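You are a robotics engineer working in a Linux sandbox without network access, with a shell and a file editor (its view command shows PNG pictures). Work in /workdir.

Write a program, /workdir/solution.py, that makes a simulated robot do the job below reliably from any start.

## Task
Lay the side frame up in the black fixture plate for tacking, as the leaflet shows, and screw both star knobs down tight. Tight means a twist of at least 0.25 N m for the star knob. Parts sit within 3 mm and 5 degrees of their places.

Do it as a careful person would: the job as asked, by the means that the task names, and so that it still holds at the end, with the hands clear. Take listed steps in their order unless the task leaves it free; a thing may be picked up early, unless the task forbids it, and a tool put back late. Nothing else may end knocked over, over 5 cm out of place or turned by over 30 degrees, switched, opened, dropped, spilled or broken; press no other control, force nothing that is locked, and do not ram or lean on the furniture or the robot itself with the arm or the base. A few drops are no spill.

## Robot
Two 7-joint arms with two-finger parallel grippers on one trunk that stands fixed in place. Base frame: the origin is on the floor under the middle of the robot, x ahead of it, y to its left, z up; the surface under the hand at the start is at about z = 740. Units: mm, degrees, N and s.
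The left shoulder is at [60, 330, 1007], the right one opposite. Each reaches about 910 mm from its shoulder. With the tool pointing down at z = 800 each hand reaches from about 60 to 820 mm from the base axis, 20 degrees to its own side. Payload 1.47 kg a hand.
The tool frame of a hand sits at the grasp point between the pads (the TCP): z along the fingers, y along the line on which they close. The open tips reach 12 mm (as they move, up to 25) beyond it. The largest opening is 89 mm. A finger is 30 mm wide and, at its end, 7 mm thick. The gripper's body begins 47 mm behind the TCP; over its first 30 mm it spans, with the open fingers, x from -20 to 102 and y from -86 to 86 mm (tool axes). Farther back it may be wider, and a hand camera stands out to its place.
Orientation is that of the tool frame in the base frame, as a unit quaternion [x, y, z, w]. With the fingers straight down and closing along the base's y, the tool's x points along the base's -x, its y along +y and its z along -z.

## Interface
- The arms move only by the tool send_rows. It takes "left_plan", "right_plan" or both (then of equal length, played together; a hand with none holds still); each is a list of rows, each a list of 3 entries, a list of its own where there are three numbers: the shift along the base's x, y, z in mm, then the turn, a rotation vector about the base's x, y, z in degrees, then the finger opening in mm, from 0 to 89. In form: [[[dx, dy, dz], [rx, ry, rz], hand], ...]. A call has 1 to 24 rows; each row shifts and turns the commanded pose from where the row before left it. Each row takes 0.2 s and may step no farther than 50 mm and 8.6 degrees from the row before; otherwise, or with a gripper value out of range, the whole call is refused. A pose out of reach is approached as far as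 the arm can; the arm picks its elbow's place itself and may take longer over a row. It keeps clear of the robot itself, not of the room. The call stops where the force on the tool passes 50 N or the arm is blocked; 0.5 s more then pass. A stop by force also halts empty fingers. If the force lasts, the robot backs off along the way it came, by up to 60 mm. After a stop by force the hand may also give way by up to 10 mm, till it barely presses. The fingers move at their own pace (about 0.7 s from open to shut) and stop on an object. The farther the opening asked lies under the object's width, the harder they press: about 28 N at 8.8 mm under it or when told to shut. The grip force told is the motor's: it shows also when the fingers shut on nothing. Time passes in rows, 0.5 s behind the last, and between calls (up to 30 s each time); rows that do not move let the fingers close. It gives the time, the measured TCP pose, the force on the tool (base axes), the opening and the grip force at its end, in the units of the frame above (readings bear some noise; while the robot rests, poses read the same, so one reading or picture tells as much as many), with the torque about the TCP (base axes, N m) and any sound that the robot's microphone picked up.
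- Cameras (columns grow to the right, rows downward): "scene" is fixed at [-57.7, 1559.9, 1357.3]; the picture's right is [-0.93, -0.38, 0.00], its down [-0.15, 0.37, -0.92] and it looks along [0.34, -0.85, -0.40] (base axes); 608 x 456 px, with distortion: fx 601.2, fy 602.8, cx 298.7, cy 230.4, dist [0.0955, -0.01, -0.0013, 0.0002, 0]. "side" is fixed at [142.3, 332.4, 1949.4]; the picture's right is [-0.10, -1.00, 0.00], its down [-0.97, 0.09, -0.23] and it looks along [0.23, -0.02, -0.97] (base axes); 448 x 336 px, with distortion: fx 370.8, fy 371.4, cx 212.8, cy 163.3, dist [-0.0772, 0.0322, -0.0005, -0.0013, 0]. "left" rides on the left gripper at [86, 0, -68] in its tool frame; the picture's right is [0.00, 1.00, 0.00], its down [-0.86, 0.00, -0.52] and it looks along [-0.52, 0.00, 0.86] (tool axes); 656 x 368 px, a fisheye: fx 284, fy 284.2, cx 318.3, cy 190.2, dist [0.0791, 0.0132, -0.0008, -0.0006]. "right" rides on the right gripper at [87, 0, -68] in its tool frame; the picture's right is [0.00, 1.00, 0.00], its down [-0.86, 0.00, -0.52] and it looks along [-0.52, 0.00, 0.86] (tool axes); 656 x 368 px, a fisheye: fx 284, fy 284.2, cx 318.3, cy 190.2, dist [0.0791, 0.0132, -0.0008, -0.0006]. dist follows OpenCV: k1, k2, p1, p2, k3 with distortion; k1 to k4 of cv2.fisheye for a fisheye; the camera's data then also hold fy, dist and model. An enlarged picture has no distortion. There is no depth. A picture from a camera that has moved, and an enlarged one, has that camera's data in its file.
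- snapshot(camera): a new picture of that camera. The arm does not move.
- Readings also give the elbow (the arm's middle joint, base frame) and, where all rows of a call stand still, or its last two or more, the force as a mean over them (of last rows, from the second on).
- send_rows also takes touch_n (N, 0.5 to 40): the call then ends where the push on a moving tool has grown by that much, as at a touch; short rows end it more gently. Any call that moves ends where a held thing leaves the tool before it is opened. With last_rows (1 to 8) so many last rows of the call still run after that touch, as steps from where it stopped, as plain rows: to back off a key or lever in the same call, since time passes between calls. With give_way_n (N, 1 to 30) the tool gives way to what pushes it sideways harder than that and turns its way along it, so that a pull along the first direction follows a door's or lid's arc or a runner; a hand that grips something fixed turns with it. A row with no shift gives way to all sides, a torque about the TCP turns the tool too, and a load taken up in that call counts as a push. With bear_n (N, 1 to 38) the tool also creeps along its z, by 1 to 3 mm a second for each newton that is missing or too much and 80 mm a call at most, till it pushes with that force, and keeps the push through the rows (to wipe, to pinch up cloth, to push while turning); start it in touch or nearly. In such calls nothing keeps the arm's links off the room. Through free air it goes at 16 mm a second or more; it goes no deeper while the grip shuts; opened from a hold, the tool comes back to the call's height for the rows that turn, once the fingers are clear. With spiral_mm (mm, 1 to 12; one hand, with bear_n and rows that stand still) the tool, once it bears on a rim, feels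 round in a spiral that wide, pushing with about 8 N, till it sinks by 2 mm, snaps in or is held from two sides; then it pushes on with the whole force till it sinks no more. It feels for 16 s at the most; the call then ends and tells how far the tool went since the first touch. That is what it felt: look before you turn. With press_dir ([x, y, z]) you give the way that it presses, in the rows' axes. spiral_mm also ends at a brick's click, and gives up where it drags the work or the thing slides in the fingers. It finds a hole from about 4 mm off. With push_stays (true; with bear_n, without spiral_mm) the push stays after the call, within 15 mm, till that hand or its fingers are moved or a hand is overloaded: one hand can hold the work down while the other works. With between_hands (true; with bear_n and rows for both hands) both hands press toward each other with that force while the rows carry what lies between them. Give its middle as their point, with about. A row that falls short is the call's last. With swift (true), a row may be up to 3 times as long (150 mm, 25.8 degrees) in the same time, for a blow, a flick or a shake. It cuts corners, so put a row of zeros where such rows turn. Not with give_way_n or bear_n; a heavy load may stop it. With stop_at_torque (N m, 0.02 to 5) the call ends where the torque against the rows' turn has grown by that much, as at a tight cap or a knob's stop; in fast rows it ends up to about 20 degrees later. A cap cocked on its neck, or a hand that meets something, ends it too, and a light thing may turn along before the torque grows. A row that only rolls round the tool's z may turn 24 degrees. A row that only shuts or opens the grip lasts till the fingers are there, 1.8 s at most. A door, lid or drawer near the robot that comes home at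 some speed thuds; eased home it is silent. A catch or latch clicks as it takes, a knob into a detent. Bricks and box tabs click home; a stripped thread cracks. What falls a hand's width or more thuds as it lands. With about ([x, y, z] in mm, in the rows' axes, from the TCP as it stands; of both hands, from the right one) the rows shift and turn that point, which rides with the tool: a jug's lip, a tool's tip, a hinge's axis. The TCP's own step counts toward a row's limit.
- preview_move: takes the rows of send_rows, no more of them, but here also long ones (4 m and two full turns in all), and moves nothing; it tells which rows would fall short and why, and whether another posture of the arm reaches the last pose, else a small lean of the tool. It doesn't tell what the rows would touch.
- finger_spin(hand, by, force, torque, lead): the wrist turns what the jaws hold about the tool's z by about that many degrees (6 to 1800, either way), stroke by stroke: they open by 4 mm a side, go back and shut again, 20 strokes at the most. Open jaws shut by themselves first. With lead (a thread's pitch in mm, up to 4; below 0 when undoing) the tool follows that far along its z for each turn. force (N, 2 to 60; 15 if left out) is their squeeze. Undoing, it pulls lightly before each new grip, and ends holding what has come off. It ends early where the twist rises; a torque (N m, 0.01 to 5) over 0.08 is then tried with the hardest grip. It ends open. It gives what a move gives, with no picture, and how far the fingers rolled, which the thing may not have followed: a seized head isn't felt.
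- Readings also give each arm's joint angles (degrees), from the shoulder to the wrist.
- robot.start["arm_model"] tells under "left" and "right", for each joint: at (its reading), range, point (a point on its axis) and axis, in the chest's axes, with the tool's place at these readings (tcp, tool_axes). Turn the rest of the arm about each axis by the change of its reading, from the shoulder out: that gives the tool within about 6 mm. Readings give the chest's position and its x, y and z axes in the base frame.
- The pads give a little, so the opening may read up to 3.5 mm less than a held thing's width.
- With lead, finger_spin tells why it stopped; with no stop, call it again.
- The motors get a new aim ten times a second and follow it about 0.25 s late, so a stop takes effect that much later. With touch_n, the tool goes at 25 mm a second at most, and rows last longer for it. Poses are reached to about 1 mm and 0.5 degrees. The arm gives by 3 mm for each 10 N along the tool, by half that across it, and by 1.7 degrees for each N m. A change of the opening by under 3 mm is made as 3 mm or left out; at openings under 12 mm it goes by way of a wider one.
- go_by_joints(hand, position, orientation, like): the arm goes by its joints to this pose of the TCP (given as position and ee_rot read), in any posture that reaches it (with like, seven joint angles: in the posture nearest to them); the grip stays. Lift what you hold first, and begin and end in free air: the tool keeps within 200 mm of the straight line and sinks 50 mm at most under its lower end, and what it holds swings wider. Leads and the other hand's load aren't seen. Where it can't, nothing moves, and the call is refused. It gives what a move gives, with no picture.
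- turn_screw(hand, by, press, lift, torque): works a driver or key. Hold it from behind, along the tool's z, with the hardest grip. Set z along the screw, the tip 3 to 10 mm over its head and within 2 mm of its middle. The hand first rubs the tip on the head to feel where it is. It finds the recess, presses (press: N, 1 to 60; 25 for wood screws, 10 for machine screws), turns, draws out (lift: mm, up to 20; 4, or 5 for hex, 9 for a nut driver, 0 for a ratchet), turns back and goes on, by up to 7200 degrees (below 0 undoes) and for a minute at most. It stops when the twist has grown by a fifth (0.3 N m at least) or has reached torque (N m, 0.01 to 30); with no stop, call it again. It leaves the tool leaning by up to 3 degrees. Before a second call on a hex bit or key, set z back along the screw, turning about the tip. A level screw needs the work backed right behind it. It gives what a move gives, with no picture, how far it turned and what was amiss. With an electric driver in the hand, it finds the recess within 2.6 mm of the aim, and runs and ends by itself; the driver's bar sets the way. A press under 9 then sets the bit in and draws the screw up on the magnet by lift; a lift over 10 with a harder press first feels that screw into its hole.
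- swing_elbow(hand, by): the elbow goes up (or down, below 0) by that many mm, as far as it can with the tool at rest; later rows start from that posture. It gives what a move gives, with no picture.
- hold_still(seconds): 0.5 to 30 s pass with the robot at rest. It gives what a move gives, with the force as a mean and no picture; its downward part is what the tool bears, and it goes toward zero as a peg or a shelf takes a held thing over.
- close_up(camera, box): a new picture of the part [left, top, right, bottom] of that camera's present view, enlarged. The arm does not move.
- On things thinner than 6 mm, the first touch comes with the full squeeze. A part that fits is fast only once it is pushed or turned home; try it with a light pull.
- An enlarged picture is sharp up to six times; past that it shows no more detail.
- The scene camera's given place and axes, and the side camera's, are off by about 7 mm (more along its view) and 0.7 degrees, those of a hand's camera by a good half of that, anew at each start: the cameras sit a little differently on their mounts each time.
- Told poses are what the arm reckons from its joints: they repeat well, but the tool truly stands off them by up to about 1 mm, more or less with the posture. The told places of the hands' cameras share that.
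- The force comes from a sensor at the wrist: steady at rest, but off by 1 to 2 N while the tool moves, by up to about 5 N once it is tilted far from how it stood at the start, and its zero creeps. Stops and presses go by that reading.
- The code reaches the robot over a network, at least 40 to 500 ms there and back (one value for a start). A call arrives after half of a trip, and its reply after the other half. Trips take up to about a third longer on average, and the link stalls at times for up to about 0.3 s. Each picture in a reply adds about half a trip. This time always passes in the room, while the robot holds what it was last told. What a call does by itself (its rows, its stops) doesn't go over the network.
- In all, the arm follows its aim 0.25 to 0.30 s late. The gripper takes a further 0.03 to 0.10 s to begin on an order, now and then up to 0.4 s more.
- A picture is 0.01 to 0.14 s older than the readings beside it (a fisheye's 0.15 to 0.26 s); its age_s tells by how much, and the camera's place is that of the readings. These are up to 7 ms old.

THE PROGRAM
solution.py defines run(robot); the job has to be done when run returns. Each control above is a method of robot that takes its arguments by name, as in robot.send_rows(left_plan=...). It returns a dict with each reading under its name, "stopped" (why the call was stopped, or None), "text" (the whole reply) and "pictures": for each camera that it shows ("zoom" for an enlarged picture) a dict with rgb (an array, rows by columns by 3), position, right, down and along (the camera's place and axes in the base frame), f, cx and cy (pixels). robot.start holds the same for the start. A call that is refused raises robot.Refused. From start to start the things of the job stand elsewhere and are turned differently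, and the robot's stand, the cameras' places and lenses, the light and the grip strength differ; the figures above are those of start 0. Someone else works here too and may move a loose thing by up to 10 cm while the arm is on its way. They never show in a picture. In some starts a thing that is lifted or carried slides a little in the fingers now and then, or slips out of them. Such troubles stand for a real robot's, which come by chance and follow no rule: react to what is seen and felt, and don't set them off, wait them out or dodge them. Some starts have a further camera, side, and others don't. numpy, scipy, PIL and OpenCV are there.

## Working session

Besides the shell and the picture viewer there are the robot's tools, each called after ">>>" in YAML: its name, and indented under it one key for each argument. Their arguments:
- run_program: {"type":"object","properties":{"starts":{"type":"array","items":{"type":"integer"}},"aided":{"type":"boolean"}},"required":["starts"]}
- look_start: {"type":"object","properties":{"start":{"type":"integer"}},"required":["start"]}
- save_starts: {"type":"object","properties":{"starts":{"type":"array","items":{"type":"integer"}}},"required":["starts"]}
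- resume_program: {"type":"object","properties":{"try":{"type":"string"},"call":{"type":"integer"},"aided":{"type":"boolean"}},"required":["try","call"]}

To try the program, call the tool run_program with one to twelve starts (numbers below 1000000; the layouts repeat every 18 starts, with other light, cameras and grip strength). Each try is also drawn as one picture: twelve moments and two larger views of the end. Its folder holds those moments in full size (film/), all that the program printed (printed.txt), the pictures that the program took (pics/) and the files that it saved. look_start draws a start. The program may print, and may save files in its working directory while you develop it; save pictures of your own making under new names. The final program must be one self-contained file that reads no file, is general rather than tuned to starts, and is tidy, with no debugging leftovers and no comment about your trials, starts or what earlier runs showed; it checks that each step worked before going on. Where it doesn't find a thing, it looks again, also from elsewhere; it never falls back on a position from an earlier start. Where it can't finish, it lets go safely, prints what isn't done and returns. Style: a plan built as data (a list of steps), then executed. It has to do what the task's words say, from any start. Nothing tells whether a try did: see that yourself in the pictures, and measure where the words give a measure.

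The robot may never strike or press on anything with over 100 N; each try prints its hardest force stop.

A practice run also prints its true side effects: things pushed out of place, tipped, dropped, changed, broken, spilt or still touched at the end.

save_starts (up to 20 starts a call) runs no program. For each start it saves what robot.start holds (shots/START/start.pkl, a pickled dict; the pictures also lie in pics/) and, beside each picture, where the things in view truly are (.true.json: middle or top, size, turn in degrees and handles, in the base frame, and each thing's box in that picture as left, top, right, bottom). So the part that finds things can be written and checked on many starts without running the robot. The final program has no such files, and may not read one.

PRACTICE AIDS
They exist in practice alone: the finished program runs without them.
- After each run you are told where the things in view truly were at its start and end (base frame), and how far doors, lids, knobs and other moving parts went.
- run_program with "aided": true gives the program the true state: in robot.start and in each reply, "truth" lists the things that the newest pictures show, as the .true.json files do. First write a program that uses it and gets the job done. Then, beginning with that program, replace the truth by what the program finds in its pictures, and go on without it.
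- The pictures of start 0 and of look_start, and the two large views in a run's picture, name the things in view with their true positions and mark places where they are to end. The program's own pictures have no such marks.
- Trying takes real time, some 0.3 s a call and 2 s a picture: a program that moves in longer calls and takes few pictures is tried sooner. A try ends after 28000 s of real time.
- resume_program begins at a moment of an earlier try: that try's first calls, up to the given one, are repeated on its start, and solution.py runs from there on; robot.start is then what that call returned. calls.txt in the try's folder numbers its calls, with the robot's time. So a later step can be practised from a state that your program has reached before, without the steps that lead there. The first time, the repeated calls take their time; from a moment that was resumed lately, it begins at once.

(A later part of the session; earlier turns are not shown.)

```bash
cd /workdir && cat src/c_view.py
```

```text
# ---------------------------------------------------------------- pictures

EYE = frame(86, 0, -68)
GREEN = np.array([80.0, 125.0, 100.0])


def fingertip(opening):
    """How far the tips reach beyond the TCP."""
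    return np.interp(opening, [0, 20, 40, 60, 75, 89], [24.5, 25.2, 24, 21, 17, 12])


def gripper(opening):
    """The hand as boxes in the tool frame: fingers, links and body, then four that its camera cannot see."""
    tip, half = fingertip(opening), opening / 2
    steps = [(30, 7, 0, 9), (30, 13, 9, 40), (30, 18, 40, 48)]
    steps += [(30 if k < 2 else 16, 18 + (34 - opening / 9) * (k + 1) / 4, 48 + (4 + opening / 21) * k, 90)
              for k in range(4)]
    boxes = [prism(oblong(wide, thick, 0, side * (half + thick / 2)), tip - back, tip - front)
             for side in (1, -1) for wide, thick, front, back in steps]
    return boxes + [prism(oblong(60, 104, 5), -120, -47),
                    prism(oblong(30, 50, 83), -100, -64), prism(oblong(76, 50, 73), -110, -76),
                    prism(oblong(30, 70, -42), -120, -80), prism(oblong(100, 100), -290, -120)]


def ramp(value, low, high):
    return np.clip((value - low) / (high - low), 0, 1)


def sample(image, pixels):
    pixels = pixels.astype(np.float32)
    return cv2.remap(image, pixels[..., 0], pixels[..., 1], cv2.INTER_LINEAR)


class View:
    """An enlarged picture of a hand camera, with the place that it was taken from."""

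    def __init__(self, picture, tool, opening, mount):
        self.rgb = picture["rgb"].astype(np.float32)
        self.focal, self.centre = picture["f"], np.array([picture["cx"], picture["cy"]])
        self.told = frame(*picture["position"])
        axes = np.transpose([picture["right"], picture["down"], picture["along"]])
        self.told[:3, :3] = Rotation.from_matrix(axes).as_matrix()
        self.tool, self.opening = tool, opening
        self.tone = cv2.GaussianBlur(16 * np.sqrt(self.rgb + 4), (0, 0), 0.8)
        self.remount(mount)

    def remount(self, mount):
        """Applies the error of the camera's seat on the hand, and masks the hand out."""
        self.pose = self.mounted(mount)
        clear = np.pad(np.ones(np.subtract(self.rgb.shape[:2], 8), np.float32), 4)
        for box in gripper(self.opening)[:-4]:
            self.paint(clear, apply(self.tool, np.c_[box[:, :2], np.maximum(box[:, 2], -70)]), 0)
        self.clear = clear

    def mounted(self, mount):
        eye = self.tool @ EYE
        return eye @ nudge(mount) @ inverse(eye) @ self.told

    def project(self, points, pose=None):
        pose = self.pose if pose is None else pose
        local = (points - pose[:3, 3]) @ pose[:3, :3]
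        return local[..., :2] / np.maximum(local[..., 2:], 5) * self.focal + self.centre

    def paint(self, image, points, value):
        cv2.fillConvexPoly(image, cv2.convexHull(self.project(points).astype(np.int32)), value)

    def scale(self, pose):
        """Pixels to the millimetre at this pose."""
        return self.focal / np.linalg.norm(pose[:3, 3] - self.pose[:3, 3])

    def trace(self, edges):
        """The edges' pixels, their normals in the picture, and which of them are in sight."""
        pixels = self.project(edges[:, 0])
        along = unit(self.project(edges[:, 0] + 0.1 * edges[:, 1]) - pixels)
        shown = in_sight(edges, self.pose[:3, 3]) & (sample(self.clear, pixels[None])[0] > 0.9)
        return pixels, along[:, ::-1] * [1, -1], shown

    def match(self, edges, reach):
        """The pixels to which the edges snap within reach, their normals, and which were found."""
        pixels, normals, shown = self.trace(edges)
        steps = np.arange(-reach - 1, reach + 1.1, 0.5)
        lines = pixels[:, None] + steps[:, None] * normals[:, None]
        profile = sum(sample(self.tone, lines + k * normals[:, None, ::-1] * [1, -1]) for k in (-1.5, 0, 1.5))
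        slope, steps = np.linalg.norm(profile[:, 2:] - profile[:, :-2], axis=2) / 3, steps[1:-1]
        best = np.argmax((slope * np.exp(-0.5 * (steps / reach) ** 2))[:, 1:-1], axis=1) + 1
        before, peak, after = (slope[np.arange(len(best)), best + k] for k in (-1, 0, 1))
        found = shown & (peak >= before) & (peak >= after) & (peak > 5)
        offset = steps[best] + 0.25 * found * (before - after) / np.minimum(before - 2 * peak + after, -1e-6)
        return pixels + offset[:, None] * normals, normals, found

    def contrast(self, edges, poses):
        """How well the edges lie on the picture's own, for each of many poses."""
        pixels = self.project(apply_each(poses, edges[:, 0]))
        _, normals, shown = self.trace(moved(poses[len(poses) // 2], edges))
        slope = np.linalg.norm(sample(self.tone, pixels + 1.5 * normals)
                               - sample(self.tone, pixels - 1.5 * normals), axis=2)
        return np.sum(slope / (slope + 30) * (sample(self.clear, pixels) > 0.9) * shown, axis=1)

    @cached_property
    def colours(self):
        """Soft masks of the colours, after balancing the picture on the green bench."""
        rgb = cv2.GaussianBlur(self.rgb, (0, 0), 0.8) + 6
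        r, g, b = np.moveaxis(rgb, 2, 0)
        glare = ramp(np.minimum(r, g), 235, 255)
        bench = (g > 1.22 * r) & (g > 1.04 * b) & (b > 0.8 * r) & (g > 45)
        if bench.mean() > 0.02:
            tint = GREEN / np.median(rgb[bench], axis=0)
            rgb = rgb * (tint + (tint[1] - tint) * ramp(rgb.min(axis=2, keepdims=True), 215, 250))
        r, g, b = np.moveaxis(np.log(rgb), 2, 0)
        r, b = r - g, b - g
        grey = ramp(r, -0.30, -0.18) * ramp(r, 0.28, 0.18) * ramp(b, -0.40, -0.28) * ramp(b, 0.32, 0.2)
        return {"metal": grey * ramp(np.exp(g), 85, 125),
                "red": ramp(r, 0.2, 0.36) * ramp(np.exp(g + r), 40, 60) * ramp(b, -0.5, -0.3),
                "yellow": ramp(b - 0.3 * glare, -0.35, -0.6) * ramp(r, -0.3, -0.15) * ramp(np.exp(g), 50, 80),
                "dark": ramp(np.exp(g), 85, 60) * ramp(r, -0.28, -0.16) * ramp(r, 0.3, 0.2),
                "blue": ramp(b, 0.25, 0.45),
                "green": ramp(r, -0.22, -0.32) * ramp(b, 0.1, -0.02),
                "lit": ramp(np.exp(g), 45, 75),
                "glare": glare}


def fit(views, edges, pose, spread, about=None):
    """Moves a pose till its edges lie on the pictures' edges.

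    spread tells how far it may shift along and turn about the axes of the frame
    about (its own, if none is given).
    """
    about = pose if about is None else about
    spread, back = np.array(spread, float), inverse(about) @ pose
    free = np.flatnonzero(spread)
    arm = np.linalg.norm(moved(back, edges)[:, 0], axis=1).mean()
    counts = np.minimum(spread * np.repeat([1, np.radians(arm)], 3) * views[0].scale(pose) // 2.5, 9).astype(int)
    grid = np.array(list(product(*(np.arange(-n, n + 1) * s / max(n, 1) for n, s in zip(counts, spread)))))
    score = sum(view.contrast(edges, about @ nudge(grid) @ back) for view in views)
    six = grid[np.argmax(score * (1 - 0.03 * np.sum((grid[:, free] / spread[free]) ** 2, axis=1)))]

    def posed(values):
        six[free] = values
        return about @ nudge(six) @ back

    def misses(values, matches):
        points = apply(posed(values), edges[:, 0])
        return np.concatenate([values / spread[free]] + [
            np.sum((view.project(points) - pixels) * normals, axis=1)[found]
            for view, (pixels, normals, found) in zip(views, matches)])

    values = six[free]
    for reach in (4, 2.5, 2):
        matches = [view.match(moved(posed(values), edges), reach) for view in views]
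        values = least_squares(misses, values, args=(matches,), loss="cauchy", f_scale=reach / 4, max_nfev=12).x
    return posed(values)


def support(views, edges, pose):
    """The share of the edges in sight that the pictures bear out, and the share that is in sight."""
    edges = moved(pose, edges)
    shown = np.array([view.trace(edges)[2] for view in views])
    borne = []
    for view in views:
        pixels, _, found = view.match(edges, 3)
        misses = np.linalg.norm(pixels - view.project(edges[:, 0]), axis=1)
        borne.append(found & (misses < max(1.2, 0.65 * view.scale(pose))))
    return np.sum(borne) / max(shown.sum(), 1), shown.any(axis=0).mean()


class Chart:
    """A level grid over a part of the bench; rows run along x, columns along y."""

    def __init__(self, low, high, step=1.5):
        self.low, self.step = np.array(low, float), step
        self.size = tuple(np.ceil((high - self.low) / step).astype(int))

    def cells(self, points):
        return (np.asarray(points)[..., :2] - self.low) / self.step

    def paint(self, image, points, value):
        outline = cv2.convexHull(np.round(16 * self.cells(points)[:, ::-1]).astype(np.int32))
        return cv2.fillConvexPoly(image, outline, float(value), cv2.LINE_8, 4)

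    def picture(self, views, colour, z):
        """The colour's mask as all views together show it at this height."""
        points = np.dstack([*(np.indices(self.size) * self.step + self.low[:, None, None]), np.full(self.size, z)])
        total, weight = np.zeros((2, *self.size), np.float32)
        for view in views:
            pixels, eye = view.project(points), view.pose[:3, 3]
            steep = (eye[2] - z) / np.linalg.norm(points - eye, axis=2)
            share = sample(view.clear, pixels) * steep ** 8
            if colour != "metal":
                share *= 1 - 0.95 * sample(view.colours["glare"], pixels)
            total += share * sample(view.colours[colour], pixels)
            weight += share
        return total / np.maximum(weight, 1e-6)


def stencil(shape, yaw, step):
    """Weights that give the mean over the shape's faces less the mean over a band round them."""
    half = np.ceil((np.linalg.norm(np.vstack(shape.faces), axis=1).max() + 8) / step) * step
    chart = Chart([-half] * 2, np.full(2, half + step / 2), step / 3)
    inside = np.zeros(np.add(chart.size, 1), np.float32)
    for face in shape.faces:
        outline = face @ frame(yaw=yaw)[:2, :2].T + step / 3
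        inside = np.abs(inside - chart.paint(np.zeros_like(inside), outline, 1))
    outside = cv2.distanceTransform((inside == 0).astype(np.uint8), cv2.DIST_L2, 3) * step / 3
    band = ((outside > 1) & (outside < 6)).astype(np.float32)
    count = int(round(2 * half / step)) + 1
    weights = cv2.resize(inside / inside.sum() - band / band.sum(), (count, count), interpolation=cv2.INTER_AREA)
    return 2 * weights / np.abs(weights).sum()


def candidates(views, shape, chart, taken=()):
    """Poses on the bench at which the views show the shape's colour in its outline, best first."""
    mask = chart.picture(views, shape.colour, BENCH + shape.level)
    for outline in taken:
        chart.paint(mask, outline, 0)
    turns = wrap(np.arange(0, shape.period, np.degrees(7 / shape.radius)), shape.period) if shape.period > 60 else [0]
    best, best_turn = np.full((2, *chart.size), -1, np.float32)
    for turn in turns:
        score = cv2.filter2D(mask, -1, stencil(shape, turn, chart.step), borderType=cv2.BORDER_CONSTANT)
        best_turn[score > best] = turn
        best = np.maximum(best, score)
    peaks = np.argwhere((best == ndimage.maximum_filter(best, 13)) & (best > 0.3))
    return sorted(((float(best[i, j]), frame(*(chart.low + chart.step * np.array([i, j])), BENCH, best_turn[i, j]))
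                   for i, j in peaks), key=lambda peak: -peak[0])


def calibrate(views, plate):
    """The plate's pose, and the error of the camera's seat that makes all views of it agree."""
    def posed(values):
        return plate @ frame(values[0], values[1], 0, values[2])

    def misses(values, matches):
        points = apply(posed(values), PLATE.edges[:, 0])
        return np.concatenate([values[3:] / [6, 6, 6, 0.6, 0.6, 0.6]] + [
            np.sum((view.project(points, view.mounted(values[3:])) - pixels) * normals, axis=1)[found]
            for view, (pixels, normals, found) in zip(views, matches)])

    values = np.zeros(9)
    for spread, reach in ((16, 8), (12, 6), (6, 4), (3, 3), (1, 2)):
        poses = [fit([view], PLATE.edges, posed(values), [spread, spread, 0, 0, 0, spread / 8]) for view in views]
        poses = [fit([view], PLATE.edges, pose, [2, 2, spread, 0, 0, 0]) for view, pose in zip(views, poses)]
        matches = [view.match(moved(pose, PLATE.edges), reach) for view, pose in zip(views, poses)]
        values = least_squares(misses, values, args=(matches,), loss="cauchy", f_scale=reach / 2.5).x
        for view in views:
            view.remount(values[3:])
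    return posed(values), values[3:]


def likeness(view, shape, pose):
    """How much one view shows of the shape's colour inside its outline and not round it."""
    weights = stencil(shape, heading(pose), 1.5)
    half = 0.75 * (len(weights) - 1)
    chart = Chart(pose[:2, 3] - half, pose[:2, 3] + half + 0.75)
    return np.sum(weights * chart.picture([view], shape.colour, pose[2, 3] + shape.level))


def leeway(shape, shift):
    """The spread for a fit of a thing that lies flat and is known to within shift."""
    turn = 0 if not shape.period else 30 if shape.period == 60 else np.degrees(1.3 * shift / shape.radius)
    return [shift, shift, 0, 0, 0, turn]


def examine(views, shape, pose):
    """The pose as the best of the nearest views shows it, and how sure that is (0 to 1)."""
    def worth(view):
        ray = view.pose[:3, 3] - pose[:3, 3]
        return view.trace(moved(pose, shape.edges))[2].mean() * ray[2] / np.linalg.norm(ray)

    results = []
    for view in sorted(views, key=worth)[-3:]:
        fitted = fit([view], shape.edges, pose, leeway(shape, 5))
        borne, shown = support([view], shape.edges, fitted)
        results.append((borne * min(1, shown / 0.55) * min(1, likeness(view, shape, fitted) / 0.7), fitted))
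    return max(results, key=lambda result: result[0])
```

```bash
cd /workdir && cat src/g_bench.py src/i_job.py
```

```text
# ---------------------------------------------------------------- the bench

class Bench:
    """What is known to stand where."""

    def __init__(self, hands):
        self.fixed = [Thing(COLUMN, frame(*hand.chain.shoulder[:2], BENCH)) for hand in hands]
        self.loose = []
        self.leads = []  # points near which a missing part was last known to be
        self.outline = None

    def relief(self, without=(), adding=()):
        return Relief([thing for thing in (*self.fixed, *self.loose, *adding) if thing not in without], self.outline)

    def map_outline(self, views):
        chart = Chart([100, -800], [1100, 1100], 4)
        green = ndimage.binary_opening(chart.picture(views, "green", BENCH) > 0.6, iterations=3)
        labels, _ = ndimage.label(green)
        top = np.argwhere(labels == np.argmax(np.bincount(labels[green])))
        self.outline = cv2.convexHull((chart.low + chart.step * top).astype(np.float32))[:, 0]

    def forget(self, thing):
        self.fixed, self.loose = ([other for other in things if other is not thing]
                                  for things in (self.fixed, self.loose))

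    def lose(self, thing):
        """Forgets a thing, so that it is looked for anew from where it was."""
        self.forget(thing)
        self.leads.append(apply(thing.pose, thing.shape.middle))

    def strike_off(self, views):
        """Forgets the loose things that ought to be in plain view, but are not there; tells whether it did."""
        count = len(self.loose)
        for thing in self.loose:
            edges, spread = thing.shape.edges, leeway(thing.shape, 5)
            plain = [view for view in views if unit(view.pose[:3, 3] - thing.pose[:3, 3])[2] > 0.8
                     and support([view], edges, thing.pose)[1] > 0.55 and not thing.tipped]
            if plain and all(support([view], edges, fit([view], edges, thing.pose, spread))[0] < 0.4 for view in plain):
                self.lose(thing)
        return len(self.loose) < count

    def find(self, views, shape, count):
        """Up to count things of this shape, not yet known, that stand freely on the bench."""
        chart = Chart(self.outline.min(axis=0) - 60, self.outline.max(axis=0) + 60, 2)
        taken = [solid for thing in self.fixed + self.loose for solid in thing.solids]
        peaks = [pose for _, pose in candidates(views, shape, chart, taken) if within(self.outline, pose[:3, 3]) > -15]
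        results = [examine(views, shape, pose) for pose in peaks[:count + 6]]
        found = []
        for sureness, pose in sorted(results, key=lambda result: -result[0]):
            if sureness > 0.55 and len(found) < count:
                if self.relief(adding=found).height(apply(pose, shape.edges[:, 0])).max() < BENCH + 2:
                    found.append(Thing(shape, pose))
        return found

    def masks(self, views, shape):
        return [strangeness(view, self.fixed + self.loose, self.outline, shape.tints[0]) for view in views]

    def strange_spot(self, views, shape, centre, but):
        """Where the views most plainly show something unknown of the shape's colour, or None."""
        points, strange = strange_points(views, self.masks(views, shape), self.relief(), centre, 300)
        strange -= np.linalg.norm(points[:, :2] - centre[:2], axis=1) / 1500
        for spot in but:
            strange[np.linalg.norm(points[:, :2] - spot[:2], axis=1) < 45] = 0
        return points[np.argmax(strange)] if strange.max() > 0.45 else None

    def find_fallen(self, views, shape, spot):
        """The thing of this shape that lies about the spot in any pose, or None."""
        masks, relief = self.masks(views, shape), self.relief()
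        results = [fit_any_pose(views, masks, shape, relief, spot) for _ in range(2)]
        pose, sureness = max(results, key=lambda result: result[1])
        leaflet = Relief([thing for thing in self.fixed if thing.shape is LEAFLET], self.outline)
        is_printed = leaflet.height(apply(pose, shape.middle)) > BENCH
        if sureness < 0.35 or is_printed:
            return None
        flat = frame(*pose[:2, 3], BENCH, heading(pose))
        is_flat = np.linalg.norm(apply(pose, shape.corners) - apply(flat, shape.corners), axis=1).max() < 4
        return Thing(shape, flat) if is_flat else Thing(shape, pose, tipped=True)


# ---------------------------------------------------------------- the job

# Where the cameras look, in the plate's frame: x, y, yaw from the arm's bearing, tilt.
CALIBRATION = {
    "left": [(60, 130, 310, 0), (-60, 130, 220, 10), (0, 0, 180, 31), (-60, -130, 140, 10), (60, -130, 50, 0)],
    "right": [(50, -140, 310, 0), (-60, 0, 200, 25), (-60, -140, 140, 10), (0, -60, 50, 0)]}
# Points of the bench to look at, in the plate's frame; the right hand takes their mirror images.
SURVEY = [(-170, 150), (-120, 480), (140, 430)]
SECOND_SURVEY = [(120, 100), (-200, 0), (-200, 320), (0, 300), (-150, 620), (100, 620), (280, 330)]
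# The sides from which a missing part is looked for: yaw from the arm's bearing, tilt.
FROM_AFAR = [(290, 20), (180, 31), (70, 20)]
FROM_NEAR = [(60, 0), (180, 31), (180, 0), (300, 0)]
# Where parts are set down: least and most distance from the shoulder, least distance from the bench's edges.
# The first zone is for tipped parts, which call for a tilted hand.
ZONES = [(340, 540, 80), (290, 640, 50), (270, 715, 20)]


class Scout:
    """Finds things with the hand cameras, and keeps the list of them."""

    def __init__(self, robot):
        self.left, self.right = self.hands = [Hand(robot, "left"), Hand(robot, "right")]
        self.working = self.right
        self.bench = Bench(self.hands)
        self.plates = {}  # the plate's pose as each hand reckons it

    def use(self, hand):
        """Only one hand at a time is over the middle of the bench."""
        if self.working is not hand:
            self.working.park(self.bench.relief())
            self.working = hand
        return hand

    def look_down(self, hand, point, away, twist=180, tilt=31):
        yaw = hand.chain.polar(np.array(point))[0] + twist
        return self.use(hand).look_at(point, away, self.bench.relief(), yaw, tilt)

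    def find_plate(self):
        """Looks for the plate till a view shows all three seats, so that one pose plainly stands out."""
        for x, y in ((500, 230), (550, 50), (500, 430), (400, 150)):
            views = [self.look_down(self.left, [x, y, BENCH], 460, 270)]
            peaks = candidates(views, PLATE, Chart([x - 300, y - 350], [x + 300, y + 350], 3))
            if peaks and peaks[0][0] > 1.2 * max([0.4] + [score for score, _ in peaks[1:]]):
                return fit(views, PLATE.edges, peaks[0][1], [14, 14, 0, 0, 0, 3]), views
        raise Trouble("the fixture plate was not found")

    def find_leaflet(self, views, guess):
        """Its foot tells the line on which it stands, and the green beside it tells where on that line."""
        def green(pose):
            points = apply(pose @ SHEET, list(product(range(10, 80, 10), range(-210, 211, 5), [0])))
            return sum(look_up(view, view.clear * view.colours["green"], points).sum() for view in views)

        chart = Chart(guess[:2, 3] - [55, 550], guess[:2, 3] + [230, 550], 3)
        feet = [fit(views, LEAFLET.edges, pose, [10, 25, 0, 0, 0, 3])
                for _, pose in candidates(views, LEAFLET, chart)[:4]]
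        foot = max(feet, key=lambda pose: support(views, LEAFLET.edges, pose)[0], default=guess)
        return min((foot @ frame(y=y) for y in range(-200, 201, 4)), key=green)

    def survey(self):
        """Finds the plate, calibrates both hand cameras on it and lists all that stands on the bench."""
        for hand in self.hands:
            hand.straighten(self.bench.relief())
        pose, first = self.find_plate()
        plate, leaflet, seen = Thing(PLATE, pose), Thing(LEAFLET, frame(170) @ pose), []
        self.bench.fixed += [plate, leaflet]
        for hand, views in ((self.left, first), (self.right, [])):
            views += [self.look_down(hand, apply(plate.pose, [x, y, 25]), 250, twist, tilt)
                      for x, y, twist, tilt in CALIBRATION[hand.side]]
            self.plates[hand], hand.mount = calibrate(views, plate.pose)
            if support(views, PLATE.edges, self.plates[hand])[0] < 0.5:
                raise Trouble(f"the {hand.side} camera's pictures of the plate do not agree")
            plate.pose = self.plates[self.left]
            seen += views + [self.look_down(hand, apply(plate.pose, [x, y * hand.chain.sense, 0]), 450)
                             for x, y in SURVEY]
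        self.bench.map_outline(seen)
        leaflet.pose = self.find_leaflet(seen, leaflet.pose)
        self.bench.fixed += self.bench.find(seen, RACK, 1)
        self.take_stock(seen)
        self.search()

    def loose(self, part):
        return [thing for thing in self.bench.loose if thing.shape is part.shape]

    def missing(self):
        """How many parts of each kind are not accounted for."""
        shapes = [thing.shape for thing in self.bench.fixed + self.bench.loose]
        counts = {part.shape: count - shapes.count(part.shape) for part, count in STOCK.items()}
        return {shape: count for shape, count in counts.items() if count}

    def strays(self):
        return [thing for thing in self.bench.loose if thing.tipped]

    def take_stock(self, views):
        """Lists the missing parts that these views show standing on the bench."""
        for shape, count in self.missing().items():
            self.bench.loose += self.bench.find(views, shape, count)

    def nearest_hand(self, point):
        return min(self.hands, key=lambda hand: abs(hand.chain.polar(point)[1] - 450) - 150 * (hand is self.working))

    def look_round(self, hand, point, away, sides):
        """Views of the point from several sides; the list of the things that stand there is brought up to date."""
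        views = []
        for twist, tilt in sides:
            with suppress(Trouble):
                views.append(self.look_down(hand, point, away, twist, tilt))
        if len(views) < 2:
            raise Trouble(f"the {hand.side} hand cannot look round there")
        self.bench.strike_off(views)
        self.take_stock(views)
        return views

    def identify(self, shape, spot):
        """Looks closely at something strange, and lists it if it is a thing of this shape."""
        views = self.look_round(self.nearest_hand(spot), spot, 230 + shape.radius, FROM_NEAR)
        thing = shape in self.missing() and self.bench.find_fallen(views, shape, spot)
        if thing:
            self.bench.loose.append(thing)

    def search(self):
        """Looks for the missing parts where they were last, and then all over the bench.

        It breaks off at a stray part, since that may lie on the others.
        """
        bench, visited, strays = self.bench, [], self.strays()
        stops = [(self.nearest_hand(lead), np.r_[lead[:2], BENCH]) for lead in bench.leads[::-1]]
        stops += [(hand, apply(self.plates[self.left], [x, y * hand.chain.sense, 0]))
                  for hand in sorted(self.hands, key=lambda hand: hand is not self.working)
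                  for x, y in SECOND_SURVEY + SURVEY]
        for hand, point in stops:
            if not self.missing() or self.strays() != strays:
                break
            with suppress(Trouble):
                views = self.look_round(hand, point, 370, FROM_AFAR)
                for shape in 2 * list(self.missing()):
                    if shape in self.missing() and self.strays() == strays:
                        spot = bench.strange_spot(views, shape, point, [at for seen, at in visited if seen is shape])
                        if spot is not None:
                            visited.append((shape, spot))
                            self.identify(shape, spot)
        if not self.missing() or self.strays() == strays:
            bench.leads.clear()

    def refit(self, view, thing, shift):
        pose = fit([view], thing.shape.edges, thing.pose, leeway(thing.shape, shift))
        if support([view], thing.shape.edges, pose)[0] < 0.4:
            self.bench.forget(thing)
            raise Lost(f"the {thing.shape.name} is no longer where it was", thing.pose)
        thing.pose = pose

    def inspect(self, move):
        """Looks at a thing and its neighbours from above before reaching for it."""
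        thing, shape = move.thing, move.thing.shape
        view = self.use(move.hand).look_at(apply(thing.pose, [0, 0, shape.level]), 200 + 0.55 * shape.radius,
                                           self.bench.relief(), heading(thing.pose @ move.reach))
        self.refit(view, thing, 5)
        if self.bench.strike_off([view]):
            raise Trouble(f"something near the {shape.name} has been moved")

    def sight(self, hand, shape, seat):
        """The pose of the part that lies on or about this seat, or None."""
        for (turn, tilt), spread in zip(((0, 20), (90, 5), (-90, 5)), (4, 8, 12)):
            view = hand.look_at(apply(seat, [0, 0, shape.level]), 190 + 0.55 * shape.radius, self.bench.relief(),
                                heading(hand.pose) + turn, tilt)
            pose = fit([view], shape.edges, seat, leeway(shape, spread))
            if support([view], shape.edges, pose)[0] > 0.42:
                return pose
        return None


class Planner(Scout):
    """Chooses what to take next, with which hand and how."""

    def move_to(self, thing, seats_for, step=None):
        relief = self.bench.relief(without=[thing])
        moves = [best_move(hand, thing, seats_for(hand), relief, step) for hand in self.hands]
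        return cheapest(move and replace(move, cost=move.cost + 8 * (move.hand is self.right)) for move in moves)

    def direct_move(self, step, thing):
        if thing.tipped or thing.shape is not step.part.shape:
            return None
        return self.move_to(thing, lambda hand: alike(thing.shape, self.plates[hand] @ step.place), step)

    def built(self, steps):
        return [Thing(step.part.shape, self.plates[self.left] @ step.place) for step in steps]

    def free_seats(self, hand, thing):
        """Free places on the bench where this hand can take the thing with ease, the nearest first."""
        part, relief = HANDLING[thing.shape], self.bench.relief(adding=self.built(PLAN))
        points, grip = cloud(part.shape.solids) + [0, 0, 16], part.grips[0][1]
        spots = [frame(x, y, BENCH) for x, y in product(range(200, 860, 25), range(-500, 950, 25))]
        spots = sorted((spot for spot in spots if relief.lift(apply(spot, [[0, 0, 16]])) < 0),
                       key=lambda spot: apart(spot, thing.pose))
        for near, far, margin in ZONES[not thing.tipped:]:
            seats = (spot @ frame(yaw=yaw) for spot in spots if near < hand.chain.polar(spot[:3, 3])[1] < far
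                     for yaw in range(0, 360, 15 if part is RAILS else 30))
            seats = list(islice((
                seat for seat in seats if relief.lift(apply(seat, points)) < 0
                and all(within(self.bench.outline, corner) > margin for corner in apply(seat, part.shape.corners))
                and finger_room(part, seat @ grip, relief)[0] == 0 and can_work_at(hand, seat @ grip, relief)), 200))
            if len(seats) > 10:
                break
        return seats

    def aside_move(self, thing):
        """Sets a thing down where the left hand takes it with ease; a tipped one is first turned upright."""
        seats = lru_cache(lambda hand: self.free_seats(hand, thing))
        move = self.move_to(thing, lambda hand: seats(hand if thing.tipped else self.left))
        return cost_of(move) > DRAG and self.drag_move(thing) or move and replace(move, cost=move.cost + DETOUR)

    def drag_move(self, thing):
        """Slides a thing that the fingers cannot get round to where they can; a standing pin would topple."""
        if thing.shape is PIN and lean(thing.pose) < 30:
            return None
        moves = (move for hand in self.hands for move in drags(hand, thing, self.bench.relief(without=[thing])))
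        move = cheapest(replace(move, cost=move.cost + self.ease(replace(thing, pose=move.seat), [thing]))
                        for move in islice(moves, 30))
        return move if cost_of(move) < np.inf else None

    def ease(self, thing, without=(), adding=()):
        """The cost of taking the thing, if the bench were so changed."""
        relief = self.bench.relief([thing, *without], adding)
        return min(cost_of(next(picks(hand, thing, relief), None)) for hand in self.hands)

    def hemmed_in_later(self, step):
        """A part that is easy to take now, but will not be once the frame stands beside it."""
        plate = apply(self.plates[self.left], PLATE.solids[0][:4])[:, :2]
        for thing in self.bench.loose:
            earlier = list(takewhile(lambda other: other.part.shape is not thing.shape, PLAN))
            near = max(within(plate, corner) for corner in apply(thing.pose, thing.shape.corners)) > -45
            if near and step in earlier and not thing.tipped:
                gone = [other for other in self.bench.loose if other.shape in {done.part.shape for done in earlier}]
                later = self.ease(thing, gone, self.built(earlier))
                if later > AWKWARD and self.ease(thing) < min(later - DETOUR, 2 * AWKWARD):
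                    return thing
        return None

    def clearing_moves(self, thing):
        """Moves that set aside a neighbour of the thing, each with the cost of taking the thing afterwards."""
        for other in self.bench.loose:
            if 0 < apart(other.pose, thing.pose) < other.shape.radius + thing.shape.radius + 40:
                after = self.ease(thing, [other])
                move = after < self.ease(thing) - DETOUR and self.aside_move(other)
                if move:
                    yield replace(move, cost=move.cost + after)

    def choose(self, step, things):
        """The move that takes one of the things to the step's place, or else prepares that."""
        move = cheapest(self.direct_move(step, thing) for thing in things)
        if cost_of(move) > AWKWARD:
            move = cheapest([move] + [self.aside_move(thing) for thing in things if not (move and thing.set_aside)])
        if cost_of(move) > AWKWARD + DETOUR:
            move = cheapest([move] + [other for thing in things for other in self.clearing_moves(thing)])
        return move

    def next_move(self, step):
        """Strays come first, then what the frame would hem in, then the step's own part."""
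        move = self.choose(step, self.strays())
        hemmed_in = not move and self.hemmed_in_later(step)
        return move or hemmed_in and self.aside_move(hemmed_in) or self.choose(step, self.loose(step.part))


class Job(Planner):
    """Carries the steps out."""

    def __init__(self, robot):
        super().__init__(robot)
        self.placed = {}   # for each step the thing in its place, and the hand that put it there
        self.home = set()  # the steps whose part was felt to be down, or tight

    def pick(self, move):
        hand, thing, relief = self.use(move.hand), move.thing, self.bench.relief()
        hand.snags.append(thing.pose @ move.reach)
        near = backed_off(thing.pose @ move.reach)
        rise = max(30, relief.lift(apply(near, hand_cloud(Hand.WIDE, move.opening))))
        hand.travel(raised(near, rise), relief)
        if not thing.tipped:
            self.refit(hand.look(), thing, 4)
        goal = thing.pose @ move.reach
        hand.move(raised(backed_off(goal), rise))
        hand.set_fingers(move.opening)
        hand.feel([backed_off(goal), goal], 8)
        if hand.pose[2, 3] > goal[2, 3] + 3:
            if thing.tipped:
                self.bench.forget(thing)
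            raise Lost(f"the fingers met something on their way to the {thing.shape.name}", goal)
        hand.settle(goal)
        self.bench.forget(thing)
        hand.grasp(move.part, goal, move.grip)

    def drag(self, move):
        """Slides the thing under the fingertips; where it has ended is then looked up anew."""
        hand, start, relief = self.use(move.hand), move.thing.pose @ move.reach, self.bench.relief()
        hand.travel(raised(start, max(30, relief.lift(apply(start, hand_cloud(Hand.WIDE, move.opening))))), relief)
        hand.set_fingers(move.opening)
        hand.feel([raised(start, -15)], 3)
        self.bench.lose(move.thing)
        goal = move.seat @ inverse(move.thing.pose) @ hand.pose
        hand.send(hand.line(hand.pose, goal, 6), bear_n=6, press_dir=[0, 0, -1])
        hand.rise(self.bench.relief(adding=[move.thing, replace(move.thing, pose=move.seat)]))

    def put(self, hand, seat):
        """Brings the held part over its seat and feels it home."""
        part = hand.part
        hand.travel(hand.holding_at(raised(seat, part.entry + part.slack + 22)), self.bench.relief())
        for _ in range(4):
            over = hand.holding_at(raised(seat, part.entry + 10))
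            hand.feel([over], 6)
            hand.settle(over)
            if hand.lower(seat):
                return
            if part is TUBES:  # one end has caught on a rail
                seat = seat @ frame(-1.5 * np.sign(hand.bearing_side() @ seat[:3, 0]))
            elif part.entry:
                hand.feel_round()
                if hand.lower(seat):
                    return
            hand.move(raised(hand.pose, part.entry + 14 - hand.height_over(seat)), 10)
        raise Trouble(f"the {part.shape.name} did not go home")

    def lay(self, hand, seat, release):
        """Sets the held part down on the bench."""
        shape = hand.part.shape
        hand.travel(hand.holding_at(raised(seat, hand.part.slack + 35)), self.bench.relief())
        hand.feel([hand.holding_at(raised(seat, -10))], 5, 3)
        if lean(seat) < 1:
            self.bench.loose.append(Thing(shape, seat, set_aside=True))
        else:
            self.bench.leads.append(seat[:3, 3])
        hand.release(release)
        hand.done()
        if abs(hand.pose[2, 1]) > 0.3:  # a finger is under the part
            hand.move(hand.pose @ frame(z=-30), 6)
        hand.rise(self.bench.relief(adding=[Thing(shape, seat)]))

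    def seat_of(self, step, hand):
        """Where the step's part is to end, as this hand reckons it."""
        return self.plates[hand] @ raised(step.place, -step.travel)

    def book(self, step, hand):
        """Lists the step's part as being in its place."""
        self.bench.fixed.append(Thing(step.part.shape, self.seat_of(step, hand)))
        self.placed[step] = self.bench.fixed[-1], hand

    def let_go(self, move):
        """Leaves the held part in its place; a knob is first screwed down."""
        hand, step = move.hand, move.step
        self.book(step, hand)
        if step.travel:
            hand.screw_down((self.seat_of(step, hand) @ move.grip)[2, 3])
        self.home.add(step)
        hand.release(move.release)
        hand.done()
        hand.rise(self.bench.relief())

    def deliver(self, move):
        """Takes the thing and brings it to its seat."""
        hand = move.hand
        self.pick(move)
        hand.rise(self.bench.relief())
        if not move.step:
            self.lay(hand, move.seat, move.release)
            return
        try:
            self.put(hand, move.seat)
        except Trouble:
            if apart(hand.pose, move.seat @ move.grip) < 12:  # this part or a lost one may have dropped into the place
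                self.book(move.step, hand)
            raise
        self.let_go(move)

    def fetch(self, step):
        """Makes one move towards having the step's part in its place."""
        if self.bench.leads or not self.loose(step.part):
            self.search()
        move = self.next_move(step)
        if move and not move.thing.tipped:
            self.inspect(move)
            move = self.choose(step, [move.thing]) if move.step else self.aside_move(move.thing)
        if not move:
            for thing in self.strays():
                self.bench.lose(thing)
            raise Trouble(f"no {step.part.shape.name} can be taken")
        if move.part:
            self.deliver(move)
        else:
            self.drag(move)

    def check(self, step):
        """Tells whether the part sits in its place; if it lies askew or was not felt home, it is set right."""
        thing, hand = self.placed[step]
        if step.travel and step in self.home:  # the twist has told already
            return True
        shape, seat, move = thing.shape, self.seat_of(step, hand), None
        seen = self.sight(self.use(hand), shape, seat)
        if seen is not None:
            turned = abs(heading(inverse(seat) @ seen)) if shape.period > 60 else 0
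            if step in self.home and apart(seen, seat) < 2.6 and turned < 3.5:
                return True
            thing.pose = raised(seen, step.travel / 2)
            moves = picks(hand, thing, self.bench.relief(without=[thing]), centred=bool(step.travel))
            move = len(hand.snags) < 5 and next(moves, None)
        self.home.discard(step)
        if not move:
            self.bench.forget(self.placed.pop(step)[0])
            raise Lost(f"the {shape.name} is not in its place", seat)
        self.pick(move)
        if not step.travel:
            seats = alike(shape, seat if shape.period else seen)
            seat = min(seats, key=lambda pose: distance(pose, hand.pose @ hand.held))
            hand.feel([hand.holding_at(seat)], 10, 1)
            hand.lower(seat)
        self.let_go(replace(move, step=step, release=move.opening))
        return False

    def set_down(self, hand):
        """Lays what the hand holds on a free place of the bench."""
        part, grip, relief = hand.part, inverse(hand.held), self.bench.relief()
        _, _, rest = min(part.grips, key=lambda known: distance(known[1], grip))
        hand.rise(relief)
        for place in self.free_seats(hand, Thing(part.shape, hand.pose @ hand.held)):
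            crowding, release = finger_room(part, raised(place @ rest @ grip, 6), relief)
            if crowding < DETOUR and can_work_at(hand, place @ rest @ grip, relief):
                self.lay(hand, place @ rest, release)
                return
        raise Trouble(f"there is no place to set the {part.shape.name} down")

    def free_hand(self):
        hand = self.working
        if hand.part:
            self.set_down(hand)
        elif hand.opening < hand.gap - 3:
            hand.release(min(hand.gap + 11, Hand.WIDE))
        hand.rise(self.bench.relief())

    def carry_out(self, step):
        for _ in range(14):
            try:
                self.free_hand()
                if step not in self.placed:
                    self.fetch(step)
                if step in self.placed and self.check(step):
                    return
            except Trouble as trouble:
                print(f"{step}: {trouble}")
                if isinstance(trouble, Lost):
                    self.bench.leads.append(trouble.where)
        raise Trouble(f"too many tries at the {step}")

    def stand_clear(self):
        with suppress(Trouble):
            self.free_hand()
        with suppress(Trouble):
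            self.working.park(self.bench.relief())


def run(robot):
    job, steps = Job(robot), PLAN + LOOK_OVER
    try:
        job.survey()
        while steps:
            job.carry_out(steps[0])
            steps = steps[1:]
    except Trouble as trouble:
        print(f"Stopped: {trouble}. Not done:", ", ".join(map(str, dict.fromkeys(steps))))
    job.stand_clear()
```

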